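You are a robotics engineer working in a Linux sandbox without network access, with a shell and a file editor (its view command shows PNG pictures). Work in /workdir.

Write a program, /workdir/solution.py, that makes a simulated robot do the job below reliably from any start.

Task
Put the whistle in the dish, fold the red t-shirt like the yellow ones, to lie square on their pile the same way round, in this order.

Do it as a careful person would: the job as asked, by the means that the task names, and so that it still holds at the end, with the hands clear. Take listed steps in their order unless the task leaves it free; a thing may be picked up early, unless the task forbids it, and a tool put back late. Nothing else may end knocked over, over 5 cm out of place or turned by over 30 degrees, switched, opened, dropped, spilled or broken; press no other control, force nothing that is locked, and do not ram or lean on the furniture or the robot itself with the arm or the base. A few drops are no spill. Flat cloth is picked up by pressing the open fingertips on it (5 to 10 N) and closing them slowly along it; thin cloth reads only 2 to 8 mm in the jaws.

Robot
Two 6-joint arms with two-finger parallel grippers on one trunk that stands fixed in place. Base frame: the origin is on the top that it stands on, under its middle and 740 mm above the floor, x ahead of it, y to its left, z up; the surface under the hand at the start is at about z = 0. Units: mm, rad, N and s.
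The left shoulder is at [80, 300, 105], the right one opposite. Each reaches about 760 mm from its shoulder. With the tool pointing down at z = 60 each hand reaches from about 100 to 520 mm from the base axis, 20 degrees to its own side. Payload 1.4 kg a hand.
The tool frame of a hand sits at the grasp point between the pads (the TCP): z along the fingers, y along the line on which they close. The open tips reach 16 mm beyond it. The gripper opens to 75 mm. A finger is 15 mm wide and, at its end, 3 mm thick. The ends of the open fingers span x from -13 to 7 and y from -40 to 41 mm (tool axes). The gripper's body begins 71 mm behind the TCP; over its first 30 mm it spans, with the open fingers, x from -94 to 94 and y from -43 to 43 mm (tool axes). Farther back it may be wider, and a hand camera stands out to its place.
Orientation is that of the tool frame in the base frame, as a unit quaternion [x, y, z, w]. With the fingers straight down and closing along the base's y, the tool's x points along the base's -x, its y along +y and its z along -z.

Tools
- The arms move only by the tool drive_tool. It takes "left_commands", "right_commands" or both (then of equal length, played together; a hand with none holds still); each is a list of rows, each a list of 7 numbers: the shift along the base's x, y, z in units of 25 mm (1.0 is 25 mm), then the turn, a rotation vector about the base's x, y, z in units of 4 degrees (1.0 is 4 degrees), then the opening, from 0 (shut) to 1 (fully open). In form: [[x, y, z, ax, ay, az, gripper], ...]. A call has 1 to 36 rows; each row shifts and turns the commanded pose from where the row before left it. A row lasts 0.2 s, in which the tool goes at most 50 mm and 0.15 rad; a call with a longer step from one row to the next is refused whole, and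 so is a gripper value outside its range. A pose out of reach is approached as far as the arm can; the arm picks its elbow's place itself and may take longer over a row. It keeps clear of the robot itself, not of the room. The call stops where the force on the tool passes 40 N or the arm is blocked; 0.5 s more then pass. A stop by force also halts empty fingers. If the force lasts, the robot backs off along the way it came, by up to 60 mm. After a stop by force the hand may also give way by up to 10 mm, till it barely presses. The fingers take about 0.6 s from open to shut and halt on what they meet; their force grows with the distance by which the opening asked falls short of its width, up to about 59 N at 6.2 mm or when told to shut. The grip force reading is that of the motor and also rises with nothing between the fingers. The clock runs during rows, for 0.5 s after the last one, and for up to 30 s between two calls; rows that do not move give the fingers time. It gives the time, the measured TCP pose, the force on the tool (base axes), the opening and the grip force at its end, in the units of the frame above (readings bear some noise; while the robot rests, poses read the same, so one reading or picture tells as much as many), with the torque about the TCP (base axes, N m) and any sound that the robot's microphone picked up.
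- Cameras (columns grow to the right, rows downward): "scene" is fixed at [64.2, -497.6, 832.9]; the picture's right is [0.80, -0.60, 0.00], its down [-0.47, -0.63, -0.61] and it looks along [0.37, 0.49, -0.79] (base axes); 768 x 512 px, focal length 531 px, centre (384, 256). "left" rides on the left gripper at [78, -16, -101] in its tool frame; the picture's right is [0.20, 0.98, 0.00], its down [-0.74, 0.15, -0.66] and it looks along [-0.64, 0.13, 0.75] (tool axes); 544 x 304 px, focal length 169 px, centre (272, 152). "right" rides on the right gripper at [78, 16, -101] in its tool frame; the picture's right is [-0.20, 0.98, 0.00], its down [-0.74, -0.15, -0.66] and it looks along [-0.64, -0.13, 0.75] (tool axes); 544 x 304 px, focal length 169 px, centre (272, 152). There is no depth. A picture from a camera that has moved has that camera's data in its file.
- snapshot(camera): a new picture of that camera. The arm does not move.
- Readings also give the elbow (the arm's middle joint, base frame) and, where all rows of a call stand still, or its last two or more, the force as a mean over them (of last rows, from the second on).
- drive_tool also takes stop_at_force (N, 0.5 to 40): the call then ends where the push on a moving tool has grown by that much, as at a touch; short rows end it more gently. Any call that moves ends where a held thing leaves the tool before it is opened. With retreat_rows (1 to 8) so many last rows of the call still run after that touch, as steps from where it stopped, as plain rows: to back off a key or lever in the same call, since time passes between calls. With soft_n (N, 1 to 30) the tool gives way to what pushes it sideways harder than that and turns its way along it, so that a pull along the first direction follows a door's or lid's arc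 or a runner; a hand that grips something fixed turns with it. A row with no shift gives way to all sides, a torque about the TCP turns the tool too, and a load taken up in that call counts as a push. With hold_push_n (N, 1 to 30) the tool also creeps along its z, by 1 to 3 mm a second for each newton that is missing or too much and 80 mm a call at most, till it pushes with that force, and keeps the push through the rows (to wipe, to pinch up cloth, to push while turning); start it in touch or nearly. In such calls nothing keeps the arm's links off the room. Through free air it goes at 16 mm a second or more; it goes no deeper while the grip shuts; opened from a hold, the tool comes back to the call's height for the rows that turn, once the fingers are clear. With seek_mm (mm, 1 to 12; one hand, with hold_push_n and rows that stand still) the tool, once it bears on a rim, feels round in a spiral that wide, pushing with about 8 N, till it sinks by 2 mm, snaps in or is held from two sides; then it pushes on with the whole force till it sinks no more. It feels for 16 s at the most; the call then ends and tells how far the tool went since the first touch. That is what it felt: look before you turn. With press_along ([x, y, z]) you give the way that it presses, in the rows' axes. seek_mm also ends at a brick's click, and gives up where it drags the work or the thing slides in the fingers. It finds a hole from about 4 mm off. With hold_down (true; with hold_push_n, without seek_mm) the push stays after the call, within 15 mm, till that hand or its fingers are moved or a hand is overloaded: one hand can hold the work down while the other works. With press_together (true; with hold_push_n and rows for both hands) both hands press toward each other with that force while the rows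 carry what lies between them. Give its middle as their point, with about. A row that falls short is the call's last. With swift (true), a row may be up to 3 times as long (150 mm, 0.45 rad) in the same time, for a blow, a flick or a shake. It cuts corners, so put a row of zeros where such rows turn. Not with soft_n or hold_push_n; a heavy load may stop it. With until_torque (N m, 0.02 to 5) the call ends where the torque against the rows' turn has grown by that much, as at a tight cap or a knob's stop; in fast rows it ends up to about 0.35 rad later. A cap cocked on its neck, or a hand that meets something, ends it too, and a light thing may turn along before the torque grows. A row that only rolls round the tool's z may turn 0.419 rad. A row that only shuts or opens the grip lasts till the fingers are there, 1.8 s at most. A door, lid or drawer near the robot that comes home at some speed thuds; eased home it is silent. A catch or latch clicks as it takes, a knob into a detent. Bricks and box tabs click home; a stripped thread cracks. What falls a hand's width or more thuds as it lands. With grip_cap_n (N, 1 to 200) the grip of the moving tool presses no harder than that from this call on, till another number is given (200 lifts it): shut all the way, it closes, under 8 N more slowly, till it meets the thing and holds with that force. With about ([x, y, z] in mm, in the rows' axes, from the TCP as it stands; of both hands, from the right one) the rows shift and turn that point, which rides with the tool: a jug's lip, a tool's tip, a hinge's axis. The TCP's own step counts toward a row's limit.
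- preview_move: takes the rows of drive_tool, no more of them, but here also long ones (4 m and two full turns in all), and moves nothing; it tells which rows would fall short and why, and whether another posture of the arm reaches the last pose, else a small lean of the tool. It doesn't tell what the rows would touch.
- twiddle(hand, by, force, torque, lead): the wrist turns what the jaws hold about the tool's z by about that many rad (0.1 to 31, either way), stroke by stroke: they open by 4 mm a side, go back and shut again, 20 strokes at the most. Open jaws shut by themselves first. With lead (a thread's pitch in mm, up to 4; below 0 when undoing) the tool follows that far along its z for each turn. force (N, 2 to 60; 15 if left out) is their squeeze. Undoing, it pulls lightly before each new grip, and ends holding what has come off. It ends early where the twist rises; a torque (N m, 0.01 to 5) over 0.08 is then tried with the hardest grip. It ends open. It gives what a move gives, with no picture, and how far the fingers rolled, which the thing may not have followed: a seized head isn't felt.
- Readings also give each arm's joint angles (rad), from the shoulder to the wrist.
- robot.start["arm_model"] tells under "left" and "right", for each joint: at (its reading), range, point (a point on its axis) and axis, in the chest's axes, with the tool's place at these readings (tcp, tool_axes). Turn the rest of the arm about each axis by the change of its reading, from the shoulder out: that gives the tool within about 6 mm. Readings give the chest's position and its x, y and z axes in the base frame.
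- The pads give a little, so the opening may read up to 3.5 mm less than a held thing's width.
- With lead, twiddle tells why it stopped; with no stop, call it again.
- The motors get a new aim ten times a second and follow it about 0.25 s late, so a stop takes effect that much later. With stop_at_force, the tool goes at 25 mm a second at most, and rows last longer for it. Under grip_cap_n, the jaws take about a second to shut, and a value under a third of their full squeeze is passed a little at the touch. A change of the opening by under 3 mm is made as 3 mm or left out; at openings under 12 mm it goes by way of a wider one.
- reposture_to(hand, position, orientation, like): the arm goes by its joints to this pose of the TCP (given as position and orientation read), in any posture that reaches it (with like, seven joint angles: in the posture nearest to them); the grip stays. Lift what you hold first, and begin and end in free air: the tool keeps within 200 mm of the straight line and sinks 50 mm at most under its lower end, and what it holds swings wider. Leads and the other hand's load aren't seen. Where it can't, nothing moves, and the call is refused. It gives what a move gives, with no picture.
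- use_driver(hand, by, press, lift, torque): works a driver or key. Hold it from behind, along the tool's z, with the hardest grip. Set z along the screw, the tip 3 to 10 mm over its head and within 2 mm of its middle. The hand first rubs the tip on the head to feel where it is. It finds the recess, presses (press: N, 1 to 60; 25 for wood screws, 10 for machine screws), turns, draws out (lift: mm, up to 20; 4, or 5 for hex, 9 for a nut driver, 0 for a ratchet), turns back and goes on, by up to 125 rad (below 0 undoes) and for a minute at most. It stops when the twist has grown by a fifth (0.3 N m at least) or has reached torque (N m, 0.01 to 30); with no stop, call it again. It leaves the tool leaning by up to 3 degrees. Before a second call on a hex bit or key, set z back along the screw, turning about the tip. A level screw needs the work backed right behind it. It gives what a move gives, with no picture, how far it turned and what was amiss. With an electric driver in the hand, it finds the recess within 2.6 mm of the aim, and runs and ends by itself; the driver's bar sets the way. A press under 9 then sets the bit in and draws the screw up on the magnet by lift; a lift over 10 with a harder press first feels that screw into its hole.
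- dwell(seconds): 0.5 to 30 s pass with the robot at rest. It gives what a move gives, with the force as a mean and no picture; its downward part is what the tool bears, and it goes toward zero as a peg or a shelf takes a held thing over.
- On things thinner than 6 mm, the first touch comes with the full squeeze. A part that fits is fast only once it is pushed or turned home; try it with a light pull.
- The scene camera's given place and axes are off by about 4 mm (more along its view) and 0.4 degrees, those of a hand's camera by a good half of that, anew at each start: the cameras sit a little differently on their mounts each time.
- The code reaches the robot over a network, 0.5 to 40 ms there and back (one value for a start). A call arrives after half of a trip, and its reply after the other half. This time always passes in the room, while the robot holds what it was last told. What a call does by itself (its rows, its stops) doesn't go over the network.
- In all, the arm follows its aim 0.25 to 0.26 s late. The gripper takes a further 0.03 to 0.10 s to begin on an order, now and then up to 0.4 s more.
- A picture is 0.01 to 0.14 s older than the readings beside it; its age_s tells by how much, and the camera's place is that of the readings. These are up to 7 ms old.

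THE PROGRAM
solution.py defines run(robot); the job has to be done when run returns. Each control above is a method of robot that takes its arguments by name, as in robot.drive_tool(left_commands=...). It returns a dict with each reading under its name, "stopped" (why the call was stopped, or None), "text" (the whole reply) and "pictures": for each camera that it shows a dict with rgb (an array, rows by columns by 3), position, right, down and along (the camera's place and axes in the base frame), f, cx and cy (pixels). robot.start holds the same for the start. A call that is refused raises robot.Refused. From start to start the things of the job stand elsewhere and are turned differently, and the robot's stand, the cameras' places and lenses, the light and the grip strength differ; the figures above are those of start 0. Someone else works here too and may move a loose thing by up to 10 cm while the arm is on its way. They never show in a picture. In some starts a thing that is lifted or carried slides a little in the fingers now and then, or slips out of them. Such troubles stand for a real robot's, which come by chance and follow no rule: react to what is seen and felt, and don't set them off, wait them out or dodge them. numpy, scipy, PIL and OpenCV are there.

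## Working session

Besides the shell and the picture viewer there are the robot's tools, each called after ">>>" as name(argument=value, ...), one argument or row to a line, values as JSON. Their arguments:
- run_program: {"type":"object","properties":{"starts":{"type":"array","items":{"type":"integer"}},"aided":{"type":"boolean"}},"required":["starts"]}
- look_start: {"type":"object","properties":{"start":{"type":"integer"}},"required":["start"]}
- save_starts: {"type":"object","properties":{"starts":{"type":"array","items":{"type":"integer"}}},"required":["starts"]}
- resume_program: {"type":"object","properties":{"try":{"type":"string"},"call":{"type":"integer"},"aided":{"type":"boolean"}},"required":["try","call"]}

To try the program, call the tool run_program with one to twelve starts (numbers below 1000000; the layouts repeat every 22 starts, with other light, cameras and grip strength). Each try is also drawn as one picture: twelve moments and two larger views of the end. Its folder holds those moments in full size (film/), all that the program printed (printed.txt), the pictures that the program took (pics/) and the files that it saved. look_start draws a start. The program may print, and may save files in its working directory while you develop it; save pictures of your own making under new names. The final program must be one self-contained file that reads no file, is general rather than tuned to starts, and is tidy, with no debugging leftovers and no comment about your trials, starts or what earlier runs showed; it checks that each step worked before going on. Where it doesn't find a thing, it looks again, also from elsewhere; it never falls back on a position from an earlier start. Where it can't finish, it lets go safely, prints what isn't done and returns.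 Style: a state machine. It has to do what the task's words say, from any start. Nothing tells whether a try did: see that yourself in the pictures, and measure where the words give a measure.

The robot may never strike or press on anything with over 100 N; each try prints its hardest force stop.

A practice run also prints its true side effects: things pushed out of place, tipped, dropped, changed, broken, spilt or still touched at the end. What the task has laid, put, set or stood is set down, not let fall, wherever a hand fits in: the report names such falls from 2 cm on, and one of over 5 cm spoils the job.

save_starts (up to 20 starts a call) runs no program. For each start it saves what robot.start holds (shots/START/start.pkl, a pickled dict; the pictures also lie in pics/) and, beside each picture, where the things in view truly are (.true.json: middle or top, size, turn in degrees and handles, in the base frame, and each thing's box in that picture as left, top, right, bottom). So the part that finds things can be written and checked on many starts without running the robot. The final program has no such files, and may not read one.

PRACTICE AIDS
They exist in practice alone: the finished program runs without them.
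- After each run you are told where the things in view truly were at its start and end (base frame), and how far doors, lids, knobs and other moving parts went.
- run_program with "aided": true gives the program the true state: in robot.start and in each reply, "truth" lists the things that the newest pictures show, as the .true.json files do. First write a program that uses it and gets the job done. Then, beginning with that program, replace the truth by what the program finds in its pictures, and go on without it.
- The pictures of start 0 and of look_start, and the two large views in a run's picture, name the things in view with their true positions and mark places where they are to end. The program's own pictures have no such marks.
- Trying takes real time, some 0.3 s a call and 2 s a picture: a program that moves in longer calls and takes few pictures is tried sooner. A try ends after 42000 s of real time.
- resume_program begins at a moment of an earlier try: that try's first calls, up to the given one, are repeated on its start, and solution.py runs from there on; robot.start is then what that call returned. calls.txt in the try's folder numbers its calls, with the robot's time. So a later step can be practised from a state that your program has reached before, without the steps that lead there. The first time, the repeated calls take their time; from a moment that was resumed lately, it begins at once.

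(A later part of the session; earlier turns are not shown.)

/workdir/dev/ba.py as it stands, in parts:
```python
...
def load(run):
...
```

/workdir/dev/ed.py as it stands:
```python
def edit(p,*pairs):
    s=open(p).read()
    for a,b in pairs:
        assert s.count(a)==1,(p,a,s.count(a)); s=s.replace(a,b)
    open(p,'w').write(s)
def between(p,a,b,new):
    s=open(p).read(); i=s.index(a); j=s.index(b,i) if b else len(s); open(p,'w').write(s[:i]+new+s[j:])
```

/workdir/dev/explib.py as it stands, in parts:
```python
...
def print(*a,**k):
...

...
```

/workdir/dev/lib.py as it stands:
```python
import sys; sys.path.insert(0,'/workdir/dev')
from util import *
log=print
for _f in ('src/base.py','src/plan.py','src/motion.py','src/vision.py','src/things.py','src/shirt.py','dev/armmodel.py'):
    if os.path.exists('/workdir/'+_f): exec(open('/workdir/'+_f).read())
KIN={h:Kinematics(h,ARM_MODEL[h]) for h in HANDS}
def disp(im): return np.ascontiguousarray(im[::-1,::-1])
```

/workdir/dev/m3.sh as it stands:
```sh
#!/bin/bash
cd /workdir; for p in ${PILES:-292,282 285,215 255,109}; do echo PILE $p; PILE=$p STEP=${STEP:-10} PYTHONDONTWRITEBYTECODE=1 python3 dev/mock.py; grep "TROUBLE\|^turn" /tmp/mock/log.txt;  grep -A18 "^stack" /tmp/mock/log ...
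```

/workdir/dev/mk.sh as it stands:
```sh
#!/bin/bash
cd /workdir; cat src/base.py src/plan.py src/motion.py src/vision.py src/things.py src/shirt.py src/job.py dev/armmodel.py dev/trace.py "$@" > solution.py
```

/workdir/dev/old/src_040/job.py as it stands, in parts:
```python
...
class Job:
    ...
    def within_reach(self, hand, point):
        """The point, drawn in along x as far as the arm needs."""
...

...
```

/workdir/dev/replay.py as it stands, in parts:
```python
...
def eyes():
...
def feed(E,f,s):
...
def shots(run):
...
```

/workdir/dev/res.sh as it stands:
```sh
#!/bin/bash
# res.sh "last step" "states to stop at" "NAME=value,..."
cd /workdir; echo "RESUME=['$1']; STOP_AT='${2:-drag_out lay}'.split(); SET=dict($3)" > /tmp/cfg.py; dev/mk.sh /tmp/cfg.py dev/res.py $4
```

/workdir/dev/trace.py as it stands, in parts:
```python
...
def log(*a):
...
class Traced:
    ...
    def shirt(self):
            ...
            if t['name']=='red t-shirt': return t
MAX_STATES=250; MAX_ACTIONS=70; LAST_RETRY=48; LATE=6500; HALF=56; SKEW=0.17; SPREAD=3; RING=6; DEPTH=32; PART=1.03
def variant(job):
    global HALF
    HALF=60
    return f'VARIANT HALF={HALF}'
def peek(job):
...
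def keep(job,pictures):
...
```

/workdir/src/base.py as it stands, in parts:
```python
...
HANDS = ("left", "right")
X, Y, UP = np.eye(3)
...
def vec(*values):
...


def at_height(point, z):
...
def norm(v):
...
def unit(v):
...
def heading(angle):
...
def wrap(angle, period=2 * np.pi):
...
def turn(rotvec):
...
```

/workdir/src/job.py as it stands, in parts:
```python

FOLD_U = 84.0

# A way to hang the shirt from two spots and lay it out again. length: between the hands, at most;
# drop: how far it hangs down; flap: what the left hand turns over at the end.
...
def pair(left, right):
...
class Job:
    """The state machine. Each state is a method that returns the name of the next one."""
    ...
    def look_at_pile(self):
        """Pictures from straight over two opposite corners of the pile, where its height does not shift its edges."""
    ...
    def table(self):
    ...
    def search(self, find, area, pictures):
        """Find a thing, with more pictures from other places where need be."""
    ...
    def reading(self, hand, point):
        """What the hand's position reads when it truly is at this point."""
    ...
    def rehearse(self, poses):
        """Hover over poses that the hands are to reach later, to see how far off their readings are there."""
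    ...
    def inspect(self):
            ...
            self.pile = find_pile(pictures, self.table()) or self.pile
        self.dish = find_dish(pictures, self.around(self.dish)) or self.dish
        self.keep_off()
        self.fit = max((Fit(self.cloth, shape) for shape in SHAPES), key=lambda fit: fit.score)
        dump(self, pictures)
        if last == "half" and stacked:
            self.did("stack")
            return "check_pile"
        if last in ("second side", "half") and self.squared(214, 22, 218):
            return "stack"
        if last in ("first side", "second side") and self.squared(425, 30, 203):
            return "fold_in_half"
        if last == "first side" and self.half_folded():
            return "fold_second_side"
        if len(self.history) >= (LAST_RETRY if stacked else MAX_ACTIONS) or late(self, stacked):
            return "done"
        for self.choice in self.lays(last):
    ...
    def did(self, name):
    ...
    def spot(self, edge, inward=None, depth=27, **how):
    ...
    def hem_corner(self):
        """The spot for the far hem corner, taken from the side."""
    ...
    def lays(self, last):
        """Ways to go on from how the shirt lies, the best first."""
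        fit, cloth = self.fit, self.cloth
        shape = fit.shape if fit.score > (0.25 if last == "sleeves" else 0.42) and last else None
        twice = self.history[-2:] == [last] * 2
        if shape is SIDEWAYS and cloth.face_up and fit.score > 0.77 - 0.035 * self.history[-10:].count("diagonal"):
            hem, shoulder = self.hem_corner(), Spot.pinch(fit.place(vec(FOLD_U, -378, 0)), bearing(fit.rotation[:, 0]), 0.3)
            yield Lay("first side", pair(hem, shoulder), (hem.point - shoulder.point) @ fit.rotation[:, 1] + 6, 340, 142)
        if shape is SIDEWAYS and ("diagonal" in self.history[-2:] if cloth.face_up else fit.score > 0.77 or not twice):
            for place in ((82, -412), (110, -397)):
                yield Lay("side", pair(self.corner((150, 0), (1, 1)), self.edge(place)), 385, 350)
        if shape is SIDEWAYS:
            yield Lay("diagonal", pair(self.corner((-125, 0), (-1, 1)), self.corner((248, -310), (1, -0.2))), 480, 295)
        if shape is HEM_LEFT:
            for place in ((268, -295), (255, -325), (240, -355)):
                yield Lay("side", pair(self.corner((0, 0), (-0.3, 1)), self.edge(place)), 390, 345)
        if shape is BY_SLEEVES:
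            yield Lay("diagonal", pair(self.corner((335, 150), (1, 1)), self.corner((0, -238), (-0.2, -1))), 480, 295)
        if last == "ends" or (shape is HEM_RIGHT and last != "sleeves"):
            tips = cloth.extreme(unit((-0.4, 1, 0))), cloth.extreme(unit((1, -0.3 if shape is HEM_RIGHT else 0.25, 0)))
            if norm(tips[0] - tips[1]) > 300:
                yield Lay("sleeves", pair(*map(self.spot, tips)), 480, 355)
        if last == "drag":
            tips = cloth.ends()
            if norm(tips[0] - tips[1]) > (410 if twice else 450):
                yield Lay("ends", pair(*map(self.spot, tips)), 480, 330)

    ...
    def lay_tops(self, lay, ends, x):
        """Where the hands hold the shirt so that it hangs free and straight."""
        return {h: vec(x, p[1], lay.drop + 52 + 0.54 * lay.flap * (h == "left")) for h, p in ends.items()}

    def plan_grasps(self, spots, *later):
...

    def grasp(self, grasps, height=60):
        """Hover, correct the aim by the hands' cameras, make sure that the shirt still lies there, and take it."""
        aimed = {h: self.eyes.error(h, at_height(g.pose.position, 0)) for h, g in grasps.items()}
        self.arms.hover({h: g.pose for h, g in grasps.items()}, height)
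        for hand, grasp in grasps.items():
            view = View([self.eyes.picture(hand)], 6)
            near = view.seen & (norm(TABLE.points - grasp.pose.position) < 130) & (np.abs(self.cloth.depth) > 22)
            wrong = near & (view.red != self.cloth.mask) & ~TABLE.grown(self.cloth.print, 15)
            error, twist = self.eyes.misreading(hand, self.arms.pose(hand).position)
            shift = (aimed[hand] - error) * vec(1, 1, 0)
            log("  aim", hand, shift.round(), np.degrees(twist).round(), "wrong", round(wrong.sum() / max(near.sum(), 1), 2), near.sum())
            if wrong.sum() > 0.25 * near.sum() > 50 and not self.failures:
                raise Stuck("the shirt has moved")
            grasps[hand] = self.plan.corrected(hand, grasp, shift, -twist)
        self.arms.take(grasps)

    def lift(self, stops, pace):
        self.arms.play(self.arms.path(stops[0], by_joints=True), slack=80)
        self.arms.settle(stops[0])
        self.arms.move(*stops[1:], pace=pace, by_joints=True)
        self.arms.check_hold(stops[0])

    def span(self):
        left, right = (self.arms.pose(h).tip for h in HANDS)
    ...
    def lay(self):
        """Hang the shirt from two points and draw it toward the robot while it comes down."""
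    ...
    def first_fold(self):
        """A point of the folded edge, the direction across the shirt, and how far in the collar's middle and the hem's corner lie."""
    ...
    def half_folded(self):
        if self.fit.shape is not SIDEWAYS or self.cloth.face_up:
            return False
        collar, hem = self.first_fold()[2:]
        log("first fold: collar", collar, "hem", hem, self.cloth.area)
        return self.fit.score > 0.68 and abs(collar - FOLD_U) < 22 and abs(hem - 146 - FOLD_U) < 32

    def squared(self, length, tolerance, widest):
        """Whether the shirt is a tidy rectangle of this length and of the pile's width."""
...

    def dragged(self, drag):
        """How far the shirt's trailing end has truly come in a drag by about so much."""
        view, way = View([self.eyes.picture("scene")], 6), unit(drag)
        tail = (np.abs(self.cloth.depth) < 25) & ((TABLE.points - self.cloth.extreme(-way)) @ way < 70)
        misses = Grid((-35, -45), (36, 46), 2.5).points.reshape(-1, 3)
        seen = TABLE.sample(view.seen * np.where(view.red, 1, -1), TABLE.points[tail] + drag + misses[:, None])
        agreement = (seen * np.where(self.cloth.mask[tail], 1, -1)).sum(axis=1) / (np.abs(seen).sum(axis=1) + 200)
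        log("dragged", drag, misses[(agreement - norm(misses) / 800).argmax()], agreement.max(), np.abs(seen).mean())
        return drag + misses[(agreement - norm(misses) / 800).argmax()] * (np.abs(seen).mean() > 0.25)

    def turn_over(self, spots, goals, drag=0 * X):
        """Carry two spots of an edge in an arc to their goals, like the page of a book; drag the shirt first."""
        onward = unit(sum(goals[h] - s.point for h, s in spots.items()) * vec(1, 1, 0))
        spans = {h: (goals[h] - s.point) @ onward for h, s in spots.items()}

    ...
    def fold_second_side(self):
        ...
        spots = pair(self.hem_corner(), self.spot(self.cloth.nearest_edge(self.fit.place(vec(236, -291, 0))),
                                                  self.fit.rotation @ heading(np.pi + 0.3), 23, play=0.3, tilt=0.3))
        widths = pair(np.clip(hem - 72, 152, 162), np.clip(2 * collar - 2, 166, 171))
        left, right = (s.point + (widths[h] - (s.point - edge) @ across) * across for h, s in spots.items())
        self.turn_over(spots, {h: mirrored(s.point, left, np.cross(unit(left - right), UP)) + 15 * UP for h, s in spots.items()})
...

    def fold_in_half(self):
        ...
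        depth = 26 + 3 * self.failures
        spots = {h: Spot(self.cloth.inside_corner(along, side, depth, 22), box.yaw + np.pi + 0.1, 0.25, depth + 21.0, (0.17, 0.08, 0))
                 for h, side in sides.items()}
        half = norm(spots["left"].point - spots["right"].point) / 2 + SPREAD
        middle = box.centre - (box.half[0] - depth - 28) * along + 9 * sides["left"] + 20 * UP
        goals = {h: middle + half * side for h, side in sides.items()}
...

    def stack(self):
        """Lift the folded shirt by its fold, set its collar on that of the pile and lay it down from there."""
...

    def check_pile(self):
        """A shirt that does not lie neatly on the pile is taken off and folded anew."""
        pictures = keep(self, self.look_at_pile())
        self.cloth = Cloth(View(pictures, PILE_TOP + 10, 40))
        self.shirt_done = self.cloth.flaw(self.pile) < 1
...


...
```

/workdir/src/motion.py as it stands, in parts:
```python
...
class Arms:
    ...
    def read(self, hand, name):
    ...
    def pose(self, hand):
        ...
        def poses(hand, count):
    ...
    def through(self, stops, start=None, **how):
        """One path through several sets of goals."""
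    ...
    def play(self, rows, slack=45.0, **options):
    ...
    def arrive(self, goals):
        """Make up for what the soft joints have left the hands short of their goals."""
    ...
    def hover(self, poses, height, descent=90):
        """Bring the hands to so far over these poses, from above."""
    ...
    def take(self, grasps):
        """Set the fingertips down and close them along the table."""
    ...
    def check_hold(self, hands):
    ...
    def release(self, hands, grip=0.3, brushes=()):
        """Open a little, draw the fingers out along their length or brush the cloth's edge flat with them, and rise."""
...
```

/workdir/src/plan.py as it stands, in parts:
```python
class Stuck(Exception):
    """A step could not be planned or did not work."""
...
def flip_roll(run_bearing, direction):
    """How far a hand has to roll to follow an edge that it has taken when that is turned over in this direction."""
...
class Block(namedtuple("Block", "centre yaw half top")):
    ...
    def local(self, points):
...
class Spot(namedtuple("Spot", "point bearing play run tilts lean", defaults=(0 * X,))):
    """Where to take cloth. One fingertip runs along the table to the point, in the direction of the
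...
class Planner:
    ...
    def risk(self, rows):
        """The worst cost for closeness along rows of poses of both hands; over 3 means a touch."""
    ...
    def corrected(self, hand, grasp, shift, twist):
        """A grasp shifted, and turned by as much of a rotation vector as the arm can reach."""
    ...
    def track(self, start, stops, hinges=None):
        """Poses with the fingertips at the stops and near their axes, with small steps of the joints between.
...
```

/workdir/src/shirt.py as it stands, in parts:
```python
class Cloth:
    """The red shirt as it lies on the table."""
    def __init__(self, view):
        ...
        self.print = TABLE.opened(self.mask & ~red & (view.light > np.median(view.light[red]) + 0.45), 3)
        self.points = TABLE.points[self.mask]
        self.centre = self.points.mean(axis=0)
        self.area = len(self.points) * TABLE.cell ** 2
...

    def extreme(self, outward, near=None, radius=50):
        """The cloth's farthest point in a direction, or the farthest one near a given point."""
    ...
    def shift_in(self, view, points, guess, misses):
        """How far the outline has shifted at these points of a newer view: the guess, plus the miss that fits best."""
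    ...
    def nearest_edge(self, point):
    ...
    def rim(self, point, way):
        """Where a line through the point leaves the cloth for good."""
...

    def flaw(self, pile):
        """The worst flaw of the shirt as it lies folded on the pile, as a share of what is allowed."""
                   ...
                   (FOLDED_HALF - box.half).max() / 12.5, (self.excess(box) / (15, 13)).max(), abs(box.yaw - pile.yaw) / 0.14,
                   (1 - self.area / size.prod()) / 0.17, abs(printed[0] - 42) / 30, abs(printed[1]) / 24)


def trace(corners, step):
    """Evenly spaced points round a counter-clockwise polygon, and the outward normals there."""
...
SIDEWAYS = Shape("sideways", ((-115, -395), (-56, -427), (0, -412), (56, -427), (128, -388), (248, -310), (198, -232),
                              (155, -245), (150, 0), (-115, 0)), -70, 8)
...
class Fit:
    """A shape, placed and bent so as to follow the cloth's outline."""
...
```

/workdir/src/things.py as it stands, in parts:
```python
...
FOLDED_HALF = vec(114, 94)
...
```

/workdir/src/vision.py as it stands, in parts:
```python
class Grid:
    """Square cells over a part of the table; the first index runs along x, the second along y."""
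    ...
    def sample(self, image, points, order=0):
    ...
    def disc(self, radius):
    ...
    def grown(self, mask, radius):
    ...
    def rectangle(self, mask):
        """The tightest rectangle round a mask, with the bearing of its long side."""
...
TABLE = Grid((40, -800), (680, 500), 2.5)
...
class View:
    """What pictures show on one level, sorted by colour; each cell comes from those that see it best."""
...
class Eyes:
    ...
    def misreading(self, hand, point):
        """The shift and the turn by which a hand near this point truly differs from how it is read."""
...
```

View /workdir/dev/m0.png

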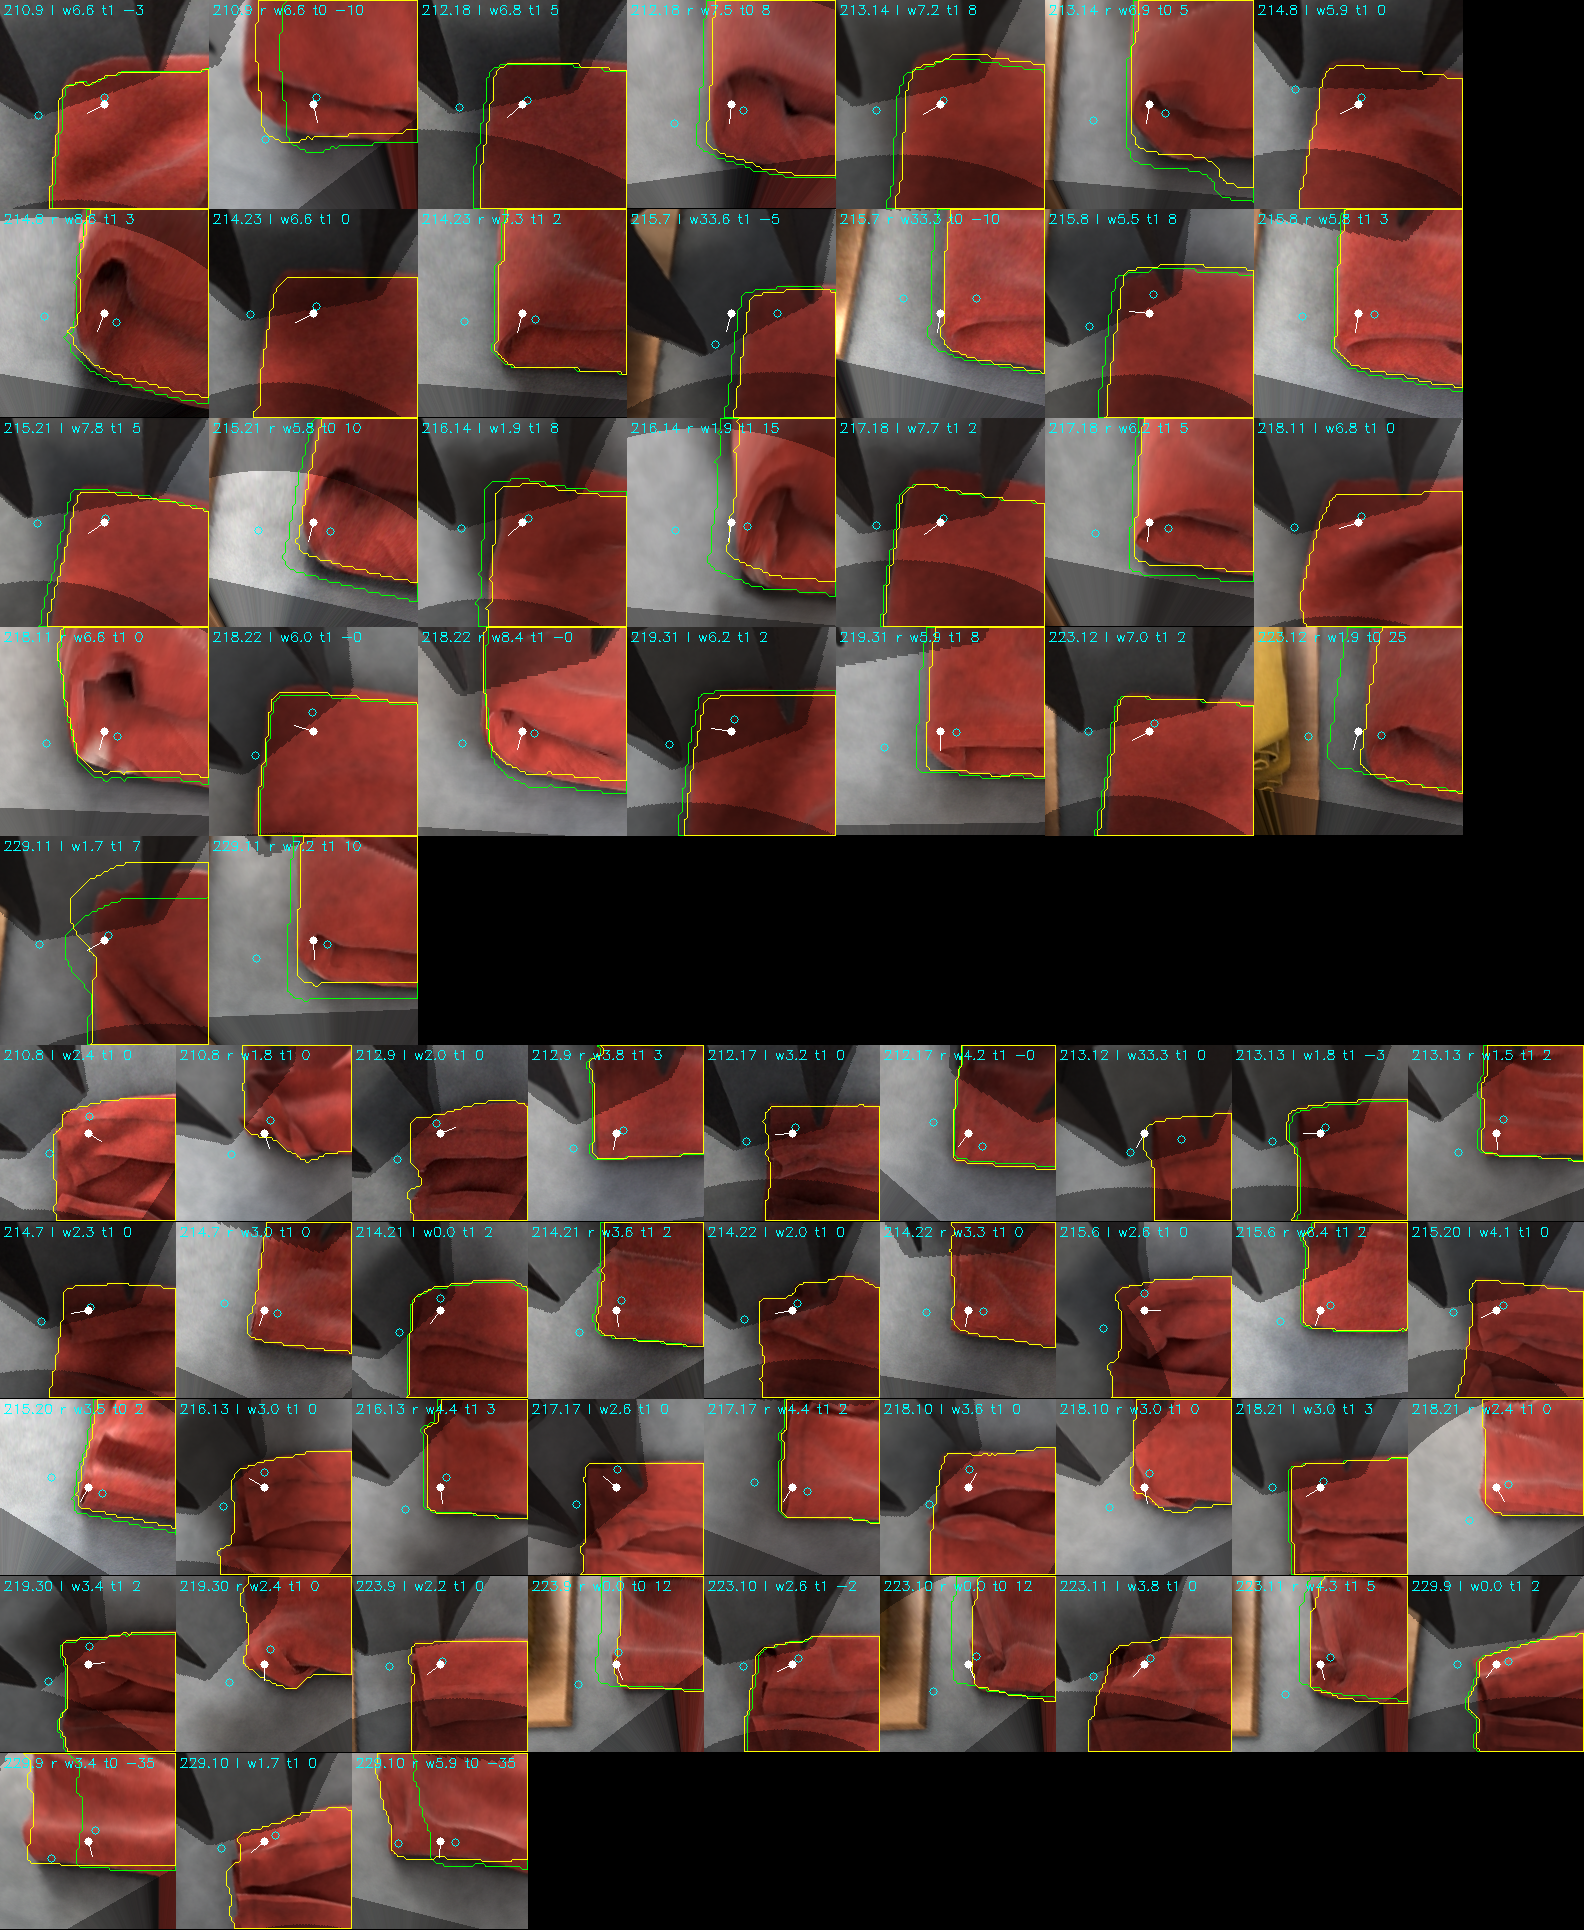

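```bash
cd /workdir && cat > /tmp/e2.py <<'EOF'
from ed import *
J='src/job.py'
between(J,'    def grasp(self, grasps, height=60):','    def lift(self','''    def grasp(self, grasps, height=60):
        """Hover, make sure that the shirt still lies there, correct the aim by the hands' cameras, and take it.
        Returns how far from its spot each hand has taken the cloth."""
        aimed, offsets = {h: self.eyes.error(h, at_height(g.pose.position, 0)) for h, g in grasps.items()}, {}
        self.arms.hover({h: g.pose for h, g in grasps.items()}, height)
        for hand, grasp in grasps.items():
            picture = self.eyes.picture(hand)
            view, distance = View([picture], 6), norm(TABLE.points - grasp.pose.tip - aimed[hand])
            near = view.seen & (distance < 130) & (np.abs(self.cloth.depth) > 22)
            wrong = near & (view.red != self.cloth.mask) & ~TABLE.grown(self.cloth.print, 15)
            if wrong.sum() > 0.25 * near.sum() > 50 and not self.failures:
                raise Stuck("the shirt has moved")
            at_edge = norm(grasp.follow) > 5
            misses = MISSES * vec(1, picture.trust < 1, 0) @ turn(-grasp.bearing * UP)
            miss = self.cloth.shift_in(view, TABLE.points[distance < 55], 0, misses) * at_edge
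            error, twist = self.eyes.misreading(hand, self.arms.pose(hand).position)
            log("  aim", hand, (aimed[hand] - error).round(), np.degrees(twist).round(), "miss", miss.round(), picture.trust)
            grasps[hand] = self.plan.corrected(hand, grasp, (aimed[hand] - error) * vec(1, 1, 0) + miss, -twist)
            offsets[hand] = miss * (picture.trust == 1)
        self.arms.take(grasps)
        return offsets

''')
between(J,'    def dragged(self, drag):','    def turn_over(','''    def dragged(self, drag):
        """How far the shirt's trailing end has truly come in a drag by about so much."""
        view, way = View([self.eyes.picture("scene")], 6), unit(drag)
        tail = (self.cloth.depth > -45) & ((TABLE.points - self.cloth.extreme(-way)) @ way < 70)
        moved = self.cloth.shift_in(view, TABLE.points[tail] + drag, drag, MISSES)
        log("dragged", drag, moved - drag)
        return moved

''')
between(J,'    def stack(self):','    def check_pile(','''    def stack_route(self, box, grasps, points):
        """Stops for the hands that hold the folded shirt at these points: nine up and over to the pile, the rest down on it."""
        pile, along, out = self.pile, heading(box.yaw), heading(self.pile.yaw)
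        start, collar = sum(points.values()) / 2, box.local(self.cloth.collar(box))
        offsets = {h: 1.03 * (p - start) for h, p in points.items()}
        hang, swing = box.local(start)[0] - collar[0], wrap(pile.yaw + np.pi - box.yaw)
        edge = pile.centre - FOLDED_HALF[0] * out + 0.3 * collar[1] * np.cross(UP, out) + pile.top * UP

        def frame(swung, flipped):
            return turn(swing * swung * UP) @ turn(np.pi * flipped * np.cross(along, UP))

        def upright(z):
            """The place at this height over the pile that is nearest to its rear edge and within the left hand's reach."""
            place = edge - 12 * np.cross(UP, out) + z * UP
            tip = self.reading("left", place + frame(1, 0.5) @ offsets["left"])
            return place + out * ((self.plan.within_reach("left", tip - 8 * out, 3) - tip) @ out - 4)

        def stop(centre, swung, flipped):
            ridges = {h: heading(g.bearing + np.pi / 2) for h, g in grasps.items()}
            return (self.stop({h: centre + frame(swung, flipped) @ offset for h, offset in offsets.items()},
                              {h: g.azimuth + swing * swung + flip_roll(g.bearing, -along) * flipped for h, g in grasps.items()},
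                              dict.fromkeys(HANDS, 1.4 * np.cross(UP, out) * max(flipped - 0.5, 0)), 3),
                    {h: (ridges[h] @ g.pose.axes, frame(swung, flipped) @ ridges[h]) for h, g in grasps.items()})

        top, over, touch = start - 0.6 * hang * along + (hang + 90) * UP, upright(hang + 52), upright(hang - 2)
        end = edge + (96 + hang / 2) * out + 23 * UP
        places = [(start + (top - start) * vec(s * s, s * s, s), 0, s / 2) for s in (0.2, 0.45, 0.7, 1)]
        places += [(top + (over - top) * s, min(1.25 * s, 1), 0.5) for s in (0.2, 0.4, 0.6, 0.8, 1)]
        places += [(touch + (end - touch) * vec(s, s, s ** 1.25), 1, 0.5 + s / 2) for s in np.linspace(0, 1, 7)]
        log("route", list(points.values()), hang, pile, end)
        return self.plan.track({h: g.pose for h, g in grasps.items()}, *zip(*(stop(*place) for place in places)))

    def stack(self):
        """Lift the folded shirt by its fold, set its collar on that of the pile and lay it down from there."""
        arms, box, depth = self.arms, self.cloth.box(np.pi / 2), 32 + 4 * self.failures
        pile = self.pile = self.search(find_pile, self.table(), keep(self, self.look_at_pile()))
        along, side, out, inward = heading(box.yaw), heading(box.yaw - np.pi / 2), heading(pile.yaw), box.yaw + np.pi + 0.17
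        points = {h: self.cloth.rim(box.centre + aside * side, along) + depth * heading(inward) for h, aside in pair(60, -60).items()}
        spots = {h: Spot(points[h], inward, 0.15, depth + 22.0, (0.28, 0.2), lean * side) for h, lean in pair(-0.25, 0.45).items()}
        later = ({h: pile.centre + 75 * out + aside * np.cross(UP, out) for h, aside in pair(60, -60).items()},
                 wrap(pile.yaw + np.pi - box.yaw), -along)
        self.rehearse(self.stack_route(box, self.plan_grasps(spots, *later)[0], points)[-1])
        grasps, cost = self.plan_grasps(spots, *later)
        points = {h: points[h] + offset for h, offset in self.grasp(grasps).items()}
        if min(map(arms.width, HANDS)) < 3.8 and self.failures < 2:
            raise Stuck("a hand does not hold all layers")
        stops = self.stack_route(box, grasps, points)
        log("stack", cost, self.plan.risk(stops))
        poses([{h: g.pose for h, g in grasps.items()}] + stops)
        self.lift(stops[:9], (35, 0.2))
        arms.arrive(stops[8])
        peek(self)
        arms.play(arms.through(stops[9:], pace=(28, 0.2), by_joints=True), slack=80)
        arms.check_hold(HANDS)
        arms.arrive(stops[-1])
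        peek(self)
        arms.release(HANDS, brushes=dict.fromkeys(HANDS, out))
        self.did("stack")
        return "check_pile"

''')
edit(J,
('FOLD_U = 84.0\n','FOLD_U = 84.0\nMISSES = Grid((-40, -40), (41, 41), 2.5).points.reshape(-1, 3)\n'),
('''        pictures = keep(self, self.look_at_pile())
        self.cloth = Cloth(''','''        pictures = self.look_at_pile() + [self.eyes.picture("scene")]
        pictures[-1].trust = 0.05
        keep(self, pictures)
        self.cloth = Cloth('''),
('self.squared(214, 22, 218)','self.squared(214, 22, 205)'),
('fit.score > 0.77 - 0.035 * self.history','fit.score > 0.8 - 0.03 * self.history'),
('fit.rotation[:, 1] + 6, 340, 142)','fit.rotation[:, 1] + 2, 340, 132)'),
('lay.drop + 52 + 0.54 * lay.flap * (h == "left")','lay.drop + 52 + 0.44 * lay.flap * (h == "left")'),
('self.fit.score > 0.68 and','self.fit.score > 0.62 and'),
('23, play=0.3, tilt=0.3))','23, play=0.3, tilt=0.15))'),
('''        widths = pair(np.clip(hem - 72, 152, 162), np.clip(2 * collar - 2, 166, 171))
''','''        widths = pair(np.clip(hem - 78, 148, 156), np.clip(2 * collar - 9, 158, 163))
        log("second: d", [(s.point - edge) @ across for s in spots.values()], "collar", collar, "hem", hem)
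'''),
('depth - 28) * along + 9 * sides["left"]','depth - 18) * along + 4 * sides["left"]'),
('''box.yaw + np.pi + 0.1, 0.25, depth + 21.0, (0.17, 0.08, 0))
                 for h, side in sides.items()}''','''box.yaw + np.pi + 0.1, 0.25, depth + 21.0,
                         (0.17, 0.08, 0), -0.25 * side * (h == "right")) for h, side in sides.items()}'''),
)
S='src/shirt.py'
edit(S,
('        self.points = TABLE.points[self.mask]\n','        self.light = np.float32(view.light)\n        self.points = TABLE.points[self.mask]\n'),
('''    def flaw(self, pile):''','''    def neckline(self, box):
        """The lowest point of the collar's double seam, in the axes of the folded shirt's rectangle."""
        seams = np.minimum(cv2.morphologyEx(self.light, cv2.MORPH_BLACKHAT, TABLE.disc(6)), 0.2)
        seams *= (self.depth > 6) & ~TABLE.grown(self.print, 10)
        places = Grid((10 - box.half[0], -50), (70 - box.half[0], 51), 2.5).points.reshape(-1, 1, 3)
        arcs = (places - 40 * X + radius * heading(np.linspace(-1.1, 1.1, 21)) for radius in (40, 52, 55, 58))
        inner, *outer = (TABLE.sample(seams, box.centre + arc @ turn(-box.yaw * UP), 1).mean(axis=1) for arc in arcs)
        return places[(inner + np.max(outer, axis=0)).argmax(), 0]

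    def flaw(self, pile):'''),
('abs(printed[1]) / 24)','abs(printed[1]) / 30,\n                   abs(self.neckline(box)[1]) / 26)'))
EOF
PYTHONPATH=dev python3 /tmp/e2.py; cat dev/widths.py | head -40; cat dev/over.py
```

```text
"""widths.py RUN[,RUN]: widths along the strip, the packet and the result"""
exec(open('/workdir/dev/lib.py').read())
import re
class Pic:
    def __init__(s,L): s.L=L
    def flatten(s,g,z): return np.float32(s.L['colours']),np.float32(s.L['quality'])
def lanes(c,box,xs):
    B=box.local(c.points); return ' '.join('%4.0f/%3.0f'%(B[abs(B[:,0]-x)<5,1].min(),B[abs(B[:,0]-x)<5,1].max()) for x in xs)+' = '+' '.join('%3.0f'%(np.ptp(B[abs(B[:,0]-x)<5,1])+1) for x in xs)
for d in [d for r in sys.argv[1].split(',') for d in sorted(glob.glob(f'/workdir/runs/{r}_start*'))]:
    if sys.argv[2:] and d.split('start')[-1] not in sys.argv[2:]: continue
    txt=open(d+'/log.txt').read(); prev=None
    for f in sorted(glob.glob(d+'/look_*.pkl')):
        L=pickle.load(open(f,'rb')); last=(L['history'] or [''])[-1]; same=prev==L['history']; prev=L['history']; n=int(f[-6:-4])
        if same or last not in ('second side','half','stack'): continue
        c=Cloth(View([Pic(L)],6)); s=([t for t in L['truth'] or [] if t['name']=='red t-shirt']+[None])[0]; pre=txt[:txt.index(f'LOOK {n} ')]
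        if last=='second side':
            box=c.box(np.pi/2); h=box.half[0]
            print(d[-12:],n,re.findall(r'collar (\d+) hem (\d+)',pre)[-1],'\n   strip ',lanes(c,box,(h-25,h/2,0,-h/2,-h+55)),'S',*[box.local(np.array(p))[:2].round() for p in s['own_corners'][2:]+[s['neck']]] if s else '')
        elif last=='half':
            box=c.box(np.pi/2); h=box.half[0]; print('   packet',lanes(c,box,(h-25,0,-h+55)))
        else:
            pile=Block(*L['pile']); box=c.box(pile.yaw); h=box.half[0]; w=re.findall(r' w([\d.]+) g',[l for l in pre[:pre.rindex('\nstack ')].split('\n') if l[0]=='['][-1])
            print('   pile  ',lanes(c,box,(h-25,0,-h+55)),'print',box.local(TABLE.points[c.print]).mean(0)[:2].round() if c.print.any() else '',w,'flaw %.2f'%c.flaw(pile))
"""over.py RUN[,RUN] [starts]: the looks from over the pile that show the red shirt, with measures"""
exec(open('/workdir/dev/lib.py').read()); exec(open('/workdir/dev/draw.py').read())
def pic(v):
    p=Picture.__new__(Picture); p.__dict__.update(v); p.rgb=np.float32(p.rgb); return p
ims=[]; S=float(os.environ.get('SC',1.3))
for d in [d for r in sys.argv[1].split(',') for d in sorted(glob.glob(f'/workdir/runs/{r}_start*'))]:
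    if sys.argv[2:] and d.split('start')[-1] not in sys.argv[2:]: continue
    for f in sorted(glob.glob(d+'/over_*.pkl')):
        D=pickle.load(open(f,'rb'))
        if D['history'][-1]!='stack': continue
        P=[pic(v) for v in D['pics']]; pile=Block(*D['pile']); V=View(P,60,40)
        try: c=Cloth(V)
        except Stuck: continue
        box=c.box(pile.yaw); L=pile.local(c.points); B=box.local(c.points); name=d.split('/')[-1].replace('_start','/')+'.'+f[-6:-4]
        print(name,'edges',(np.r_[L[:,0].max()-114,-L[:,0].min()-114,L[:,1].max()-94,-L[:,1].min()-94]).round(),'size',np.ptp(B[:,:2],axis=0).round(),'box',(2*box.half).round(),'out',np.r_[B[:,0].max()-box.half[0],-B[:,0].min()-box.half[0],B[:,1].max()-box.half[1],-B[:,1].min()-box.half[1]].round(),
              'yaw %.0f'%np.degrees(box.yaw-pile.yaw),'fill %.2f'%(c.area/np.ptp(B[:,:2],axis=0).prod()),'print',box.local(TABLE.points[c.print]).mean(0)[:2].round() if c.print.any() else None, ('flaw %.2f'%c.flaw(pile)) if hasattr(c,'flaw') else '')
        g=Grid((-160,-150),(160,150),1/S); g.points=pile.centre+g.points@turn(-pile.yaw*UP)
        C,Q=(np.array(a) for a in zip(*(p.flatten(g,60) for p in P))); W=(Q/(Q.max(0)+1e-9))[...,None]**40
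        im=np.ascontiguousarray(np.uint8(np.clip(np.exp((C*W).sum(0)/(W.sum(0)+1e-12))*140-8,0,255))[::-1,::-1,::-1])
        def px(p): q=pile.local(p); return np.int32(np.stack([(150-q[...,1])*S,(160-q[...,0])*S],-1))
        for m,col in ((0,(0,255,0)),(25,(255,255,0))): cv2.polylines(im,[px(pile._replace(half=FOLDED_HALF+m).corners())],True,col,1)
        cv2.putText(im,name,(3,14),0,.5,(0,255,255),1); ims.append(im)
montage(ims,int(os.environ.get('COLS',4)),'/workdir/dev/m0.png')
```

```bash
cd /workdir && cat > dev/secd.py <<'EOF'
exec(open('/workdir/dev/lib.py').read()); exec(open('/workdir/src/job.py').read())
import re
class Pic:
    def __init__(s,L): s.L=L
    def flatten(s,g,z): return np.float32(s.L['colours']),np.float32(s.L['quality'])
def lanes(c,box,xs):
    B=box.local(c.points); return ' '.join('%3.0f'%(np.ptp(B[abs(B[:,0]-x)<5,1])+1) for x in xs)
for d in [d for r in sys.argv[1].split(',') for d in sorted(glob.glob(f'/workdir/runs/{r}_start*'))]:
    P=None
    for f in sorted(glob.glob(d+'/look_*.pkl')):
        L=pickle.load(open(f,'rb'))
        if P and L['history'][-1:]==['second side'] and P['history'][-1:]==['first side']:
            j=Job.__new__(Job); j.failures=P['failures']; j.cloth=Cloth(View([Pic(P)],6)); j.fit=Fit(j.cloth,SIDEWAYS)
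            edge,across,collar,hem=j.first_fold()
            sp=[j.hem_corner(),j.spot(j.cloth.nearest_edge(j.fit.place(vec(236,-291,0))),j.fit.rotation@heading(np.pi+0.3),23)]
            D=[(s.point-edge)@across for s in sp]; c=Cloth(View([Pic(L)],6)); box=c.box(np.pi/2); h=box.half[0]
            print(d[-12:],f[-6:-4],'collar %.0f hem %.0f dhem %.0f dsl-collar %.0f'%(collar,hem,D[0],D[1]-collar),'strip',lanes(c,box,(h-25,h/2,0,-h/2,-h+55)))
        P=L
EOF
python3 dev/secd.py 055,056
```

```text
055_start198 09 collar 92 hem 236 dhem 214 dsl-collar 217 strip 164 171 184 186 184
055_start199 10 collar 81 hem 219 dhem 198 dsl-collar 216 strip 149 161 179 179 174
055_start200 10 collar 80 hem 213 dhem 190 dsl-collar 201 strip 156 161 171 174 174
055_start202 06 collar 109 hem 236 dhem 215 dsl-collar 202 strip 167 178 178 195 177
055_start203 09 collar 90 hem 247 dhem 223 dsl-collar 212 strip 161 169 181 189 186
055_start204 08 collar 85 hem 252 dhem 229 dsl-collar 215 strip 159 166 174 176 169
055_start208 09 collar 90 hem 249 dhem 225 dsl-collar 216 strip 161 171 179 179 176
055_start209 10 collar 91 hem 241 dhem 217 dsl-collar 215 strip 154 164 179 179 181
056_start210 08 collar 82 hem 216 dhem 193 dsl-collar 214 strip 141 159 166 163 156
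056_start212 09 collar 76 hem 200 dhem 178 dsl-collar 209 strip 159 164 169 186 186
056_start212 17 collar 75 hem 228 dhem 201 dsl-collar 210 strip 162 169 174 182 179
056_start213 12 collar 104 hem 251 dhem 226 dsl-collar 203 strip 173 180 172 162 157
056_start214 07 collar 68 hem 205 dhem 179 dsl-collar 208 strip 162 170 185 175 174
056_start214 21 collar 81 hem 213 dhem 191 dsl-collar 218 strip 164 172 174 172 164
056_start215 06 collar 82 hem 215 dhem 191 dsl-collar 207 strip 161 166 174 184 179
056_start215 20 collar 65 hem 228 dhem 202 dsl-collar 207 strip 154 163 163 161 166
056_start216 13 collar 68 hem 221 dhem 198 dsl-collar 208 strip 159 174 176 177 177
056_start217 17 collar 77 hem 230 dhem 205 dsl-collar 212 strip 152 157 160 172 164
056_start218 10 collar 67 hem 200 dhem 177 dsl-collar 213 strip 151 151 159 174 181
056_start218 21 collar 79 hem 225 dhem 203 dsl-collar 212 strip 151 156 161 169 171
056_start219 30 collar 84 hem 204 dhem 179 dsl-collar 213 strip 154 151 159 169 159
056_start223 09 collar 74 hem 227 dhem 204 dsl-collar 208 strip 152 157 162 169 167
056_start229 09 collar 81 hem 204 dhem 182 dsl-collar 203 strip 159 171 176 186 184
```

```bash
cd /workdir && cat > /tmp/e3.py <<'EOF'
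from ed import *
J='src/job.py'
edit(J,('''        widths = pair(np.clip(hem - 78, 148, 156), np.clip(2 * collar - 9, 158, 163))
''','''        pleats = np.clip(collar + 214 - (spots["right"].point - edge) @ across, 0, 20)
        widths = pair(np.clip(hem - 78, 142, 156), np.clip(2 * collar - 8, 159, 165) - pleats / 2)
'''))
edit('dev/trace.py',('LATE=6500; HALF=56; SKEW=0.17; SPREAD=3; RING=6; DEPTH=32; PART=1.03','LATE=5800'),("    global HALF\n    HALF=60\n    return f'VARIANT HALF={HALF}'","    return ''"))
EOF
PYTHONPATH=dev python3 /tmp/e3.py; grep -n "SPREAD\|RING\|HALF\b\|SKEW\|DEPTH\|PART" src/job.py; sed -i 's/ \/ 2 + SPREAD/ \/ 2 + 3/' src/job.py; dev/res.sh "first side" "" ""; time STEP=9 PILES="292,282 255,109" dev/m3.sh; grep "aim\|dragged\|route\|second\|ON PILE" /tmp/mock/log.txt; python3 dev/over.py 056
```

```text
549:        half = norm(spots["left"].point - spots["right"].point) / 2 + SPREAD
563:        edge = pile.centre - FOLDED_HALF[0] * out + 0.3 * collar[1] * np.cross(UP, out) + pile.top * UP
PILE 292,282
MOCK step 11 call 70: arms 16 (row 4/7) pile 71 self 158
Not done: the red t-shirt does not lie neatly folded on the pile.
turn [[371,-25,0],[461,-299,0]] {left:[249,-29,15] right:[177,-309,15]} [0,0,0] 0.28 0
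turn [[312,-33,0],[191,-26,0]] {left:[298,-389,20] right:[171,-381,20]} [48,240,0] 1.77 0.31
stack 2.04 0
      l [304,28,12] z[-0.50,-0.40,-0.80] y[-0.20,0.90,-0.30] r [188,36,10] z[0.20,-0.20,-1] y[-0.10,1,-0.20]
      l [312,-1,56] z[-0.50,-0.50,-0.70] y[-0.30,0.80,-0.40] r [189,6,56] z[0.20,0.10,-1] y[-0.10,1,0.10]
      l [305,-111,281] z[-0.20,-0.90,-0.50] y[0.20,0.50,-0.90] r [182,-103,281] z[0.40,0.40,-0.90] y[-0,0.90,0.40]
      l [188,330,239] z[0.60,0.30,-0.70] y[-0.80,0.40,-0.50] r [184,207,239] z[-0.10,0.70,-0.70] y[-1,0,0.10]
      l [371,342,73] z[0,-0.40,-0.90] y[-0.90,0.40,-0.20] r [370,219,73] z[0.30,0.50,-0.80] y[-0.90,0.10,-0.30]
PILE 255,109
MOCK step 11 call 71: arms 27 (row 5/6) pile -6 self 177
MOCK step 11 call 72: arms 27 (row 0/12) pile -6 self 183
MOCK step 11 call 73: arms 32 (row 2/3) pile -2 self 167
Not done: the red t-shirt does not lie neatly folded on the pile.
turn [[371,-52,0],[461,-327,0]] {left:[249,-57,15] right:[177,-336,15]} [0,0,0] 0.29 0
turn [[311,-63,0],[190,-56,-0]] {left:[297,-418,20] right:[170,-410,20]} [40,199,0] 2.60 0.18
stack 4.64 0.15
      l [304,-24,12] z[-0.50,-0.40,-0.80] y[-0.20,0.90,-0.30] r [191,-16,10] z[0.30,-0.20,-0.90] y[0,1,-0.20]
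      l [312,-54,56] z[-0.50,-0.50,-0.70] y[-0.30,0.90,-0.40] r [188,-46,56] z[0.20,0.10,-1] y[0,1,0.10]
      l [305,-164,281] z[0,-0.80,-0.60] y[-0,0.60,-0.80] r [182,-156,281] z[0.50,0.40,-0.70] y[-0.10,0.90,0.50]
      l [129,159,239] z[0.50,-0.40,-0.80] y[-0.50,0.60,-0.60] r [129,35,239] z[-0,0.40,-0.90] y[-1,0,0]
      l [333,171,73] z[-0.20,-0.30,-0.90] y[-0.90,0.40,0.10] r [332,47,73] z[-0.50,0.60,-0.70] y[-0.80,0,0.60]
STATE fold_second_side
second: d [217,307] collar 93 hem 242
  aim left [-1,-0,0] [-0,-0,-0] miss [0,0,0] 1
  aim right [-0,-0,-0] [-0,-0,0] miss [0,0,0] 1
LOOK 2 call 35 [second side] sideways -0.05 area 70962 print 0 hidden 0.00 trust [1,1,1]
  aim left [0,-0,-0] [-0,-0,-0] miss [0,0,0] 1
  aim right [0,0,0] [0,-0,0] miss [-2,-1,0] 0.30
dragged [40,199,0] [-30,-40,0]
route [[310,-49,0],[191,-42,0]] 191 <255,109 0d 222x185> [332,109,73]
  aim left [0,-0,-0] [-0,0,-0] miss [0,0,0] 1
  aim right [-0,1,0] [0,-0,-0] miss [0,0,0] 1
route [[310,-49,0],[191,-42,0]] 191 <255,109 0d 222x185> [332,109,73]
ON PILE <255,108 -0d 221x184> <255,109 0d 222x185> 1.92
056/210.02 edges [ 9. -6. -1.  7.] size [235. 191.] box [215. 177.] out [ 9. 11.  4. 11.] yaw -2 fill 0.85 print [31.  2.] flaw 0.90
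056/212.02 edges [ 19. -17.  15.  20.] size [235. 221.] box [221. 212.] out [5. 9. 4. 5.] yaw -2 fill 0.87 print [39. -3.] flaw 1.44
056/213.02 edges [21. 18. -5. 12.] size [264. 202.] box [242. 187.] out [13.  9.  8.  7.] yaw -3 fill 0.78 print [40. 12.] flaw 1.73
056/214.02 edges [ 32. -18.  11.  16.] size [240. 214.] box [231. 197.] out [ 3.  6. 12.  6.] yaw 3 fill 0.87 print [ 43. -25.] flaw 1.40
056/214.04 edges [20. -8.  5.  5.] size [238. 197.] box [219. 183.] out [ 4. 15.  6.  8.] yaw 1 fill 0.85 print [37.  2.] flaw 1.01
056/215.03 edges [-12.  19.  13.  28.] size [241. 225.] box [224. 209.] out [ 5. 13. 11.  5.] yaw 6 fill 0.83 print [ 29. -20.] flaw 1.59
056/215.05 edges [ 6. 14.  5.  6.] size [245. 198.] box [235. 182.] out [4. 7. 8. 9.] yaw -2 fill 0.86 print [ 37. -14.] flaw 0.85
056/216.02 edges [ 1. 18. 35. 30.] size [246. 253.] box [227. 244.] out [11.  8.  4.  5.] yaw -1 fill 0.80 print [ 34. -15.] flaw 2.82
056/217.02 edges [12. -3. 14.  8.] size [238. 210.] box [231. 189.] out [ 2.  5. 11. 10.] yaw -1 fill 0.84 print [35. -1.] flaw 0.94
056/218.02 edges [16.  4. 11. 21.] size [240. 214.] box [228. 181.] out [ 5.  7. 27.  6.] yaw 10 fill 0.79 print [ 37. -23.] flaw 2.06
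056/218.04 edges [20.  7. -9.  8.] size [252. 188.] box [236. 180.] out [ 3. 14.  6.  2.] yaw 4 fill 0.87 print [ 38. -12.] flaw 1.15
056/219.02 edges [21.  4. 16.  8.] size [252. 213.] box [231. 191.] out [ 7. 15. 12. 10.] yaw 0 fill 0.80 print [44. -7.] flaw 1.16
056/223.02 edges [-12.  26.   7.  32.] size [244. 228.] box [234. 211.] out [1. 8. 9. 8.] yaw 1 fill 0.81 print [39.  1.] flaw 1.73
056/229.02 edges [-13.  28.  23.  31.] size [247. 240.] box [224. 229.] out [14. 10.  7.  5.] yaw 7 fill 0.81 print [ 47. -33.] flaw 2.27
real	0m33.014s
user	0m33.095s
sys	0m1.236s
```

```bash
cd /workdir && cat > dev/drg.py <<'EOF'
exec(open('/workdir/dev/replay.py').read()); exec(open('/workdir/src/job.py').read())
import re
class Pic:
    def __init__(s,L): s.L=L
    def flatten(s,g,z): return np.float32(s.L['colours']),np.float32(s.L['quality'])
log=lambda *a:0
for d in [d for r in sys.argv[1].split(',') for d in sorted(glob.glob(f'/workdir/runs/{r}_start*'))]:
    sh=shots(d.split('/')[-1]); txt=open(d+'/log.txt').read()
    for m in re.finditer(r'snap (\d+) scene.*\ndragged (\[.*?\]) (.*)',txt):
        n=int(re.findall(r'LOOK (\d+)',txt[:m.start()])[-1]); L=pickle.load(open(f'{d}/look_{n:02d}.pkl','rb'))
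        E=eyes(); feed(E,*sh[0]); P=feed(E,*sh[int(m.group(1))-1])
        j=Job.__new__(Job); j.cloth=Cloth(View([Pic(L)],6)); j.eyes=type('E',(),dict(picture=lambda s,c:P))(); drag=vec(*eval(m.group(2)))
        import time; t=time.time(); print(d[-3:],n,drag,m.group(3),'new',j.dragged(drag)-drag,round(time.time()-t,2))
EOF
python3 dev/drg.py 056; grep -n "pile" dev/mock.py | head
```

```text
210 8 [ 35. 239.   0.] [25,5,0] 0.79 0.49 new [25.  5.  0.] 0.14
212 9 [ 36. 240.   0.] [-28,-12.50,0] 0.84 1.00 new [-27.5 -12.5   0. ] 0.24
212 17 [ 47. 238.   0.] [0,-5,0] 0.86 0.94 new [ 0. -5.  0.] 0.13
213 13 [ 57. 246.   0.] [-7.50,0,0] 0.85 1 new [-7.5  0.   0. ] 0.14
214 7 [ 45. 250.   0.] [-30,10,0] 0.78 0.55 new [-30.  10.   0.] 0.08
214 22 [ 50. 250.   0.] [-25,-2.50,0] 0.80 0.58 new [-25.   -2.5   0. ] 0.08
215 6 [ 46. 249.   0.] [-35,2.50,0] 0.70 1.00 new [-40.    2.5   0. ] 0.14
215 20 [ 57. 246.   0.] [-15,0,0] 0.84 0.99 new [-15.   0.   0.] 0.13
216 13 [ 52. 260.   0.] [-5,7.50,0] 0.84 1 new [-5.   7.5  0. ] 0.13
217 17 [ 56. 250.   0.] [-17.50,-2.50,0] 0.85 1 new [-15.   -2.5   0. ] 0.14
218 10 [ 40. 245.   0.] [12.50,2.50,0] 0.79 0.89 new [12.5  2.5  0. ] 0.22
218 21 [ 31. 254.   0.] [-35,20,0] 0.73 0.77 new [-40.  20.   0.] 0.11
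219 30 [ 44. 251.   0.] [-10,0,0] 0.89 1 new [-10.   0.   0.] 0.14
223 11 [ 42. 228.   0.] [-12.50,-10,0] 0.88 1.00 new [-12.5 -10.    0. ] 0.13
229 10 [ 42. 225.   0.] [-35,-30,0] 0.70 1 new [-40.  -27.5   0. ] 0.15
60:        if G.min()<22 or C<10 or S<12: print(f'MOCK step {s.k} call {s.n}: arms {G.min():.0f} (row {G.argmin()}/{len(G)-1}) pile {C:.0f} self {S:.0f}')
```

```bash
cd /workdir && dev/mk.sh && PYTHONDONTWRITEBYTECODE=1 python3 dev/mock.py; grep "STATE\|TROUBLE" /tmp/mock/log.txt | tr '\n' ' '; df -h /workdir | tail -1; rm -rf runs/05[0-4]_*/pics; cp -r src dev/old/src_057
```

```text
MOCK step 11 call 204: arms 15 (row 4/7) pile 7 self 168
MOCK step 11 call 205: arms 23 (row 0/12) pile 7 self 169
Not done: the red t-shirt does not lie neatly folded on the pile.
STATE survey STATE find_whistle STATE pick_whistle STATE place_whistle STATE find_whistle STATE inspect STATE drag_out STATE inspect STATE drag_out STATE inspect STATE lay STATE inspect STATE lay STATE inspect STATE lay STATE inspect STATE lay STATE inspect STATE lay STATE inspect STATE lay STATE inspect STATE fold_second_side STATE inspect STATE fold_in_half STATE inspect STATE stack STATE check_pile STATE inspect STATE drag_out STATE inspect STATE drag_out STATE inspect STATE drag_out STATE inspect STATE drag_out STATE inspect STATE drag_out STATE inspect STATE drag_out STATE inspect STATE drag_out STATE inspect STATE drag_out STATE inspect STATE drag_out STATE inspect STATE drag_out STATE inspect STATE drag_out STATE inspect STATE drag_out STATE inspect STATE drag_out STATE inspect STATE drag_out STATE inspect STATE drag_out STATE inspect STATE drag_out STATE inspect STATE drag_out STATE inspect STATE drag_out STATE inspect STATE drag_out STATE inspect STATE drag_out STATE inspect STATE drag_out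 STATE inspect STATE drag_out STATE inspect STATE drag_out STATE inspect STATE drag_out STATE inspect STATE drag_out STATE inspect STATE drag_out STATE inspect STATE drag_out STATE inspect STATE drag_out STATE inspect STATE drag_out STATE inspect STATE drag_out STATE inspect STATE drag_out STATE inspect STATE drag_out STATE inspect STATE drag_out STATE inspect STATE drag_out STATE inspect STATE drag_out STATE inspect STATE drag_out STATE inspect STATE drag_out STATE inspect /dev/vda        252G  7.0G   75G   9% /
```

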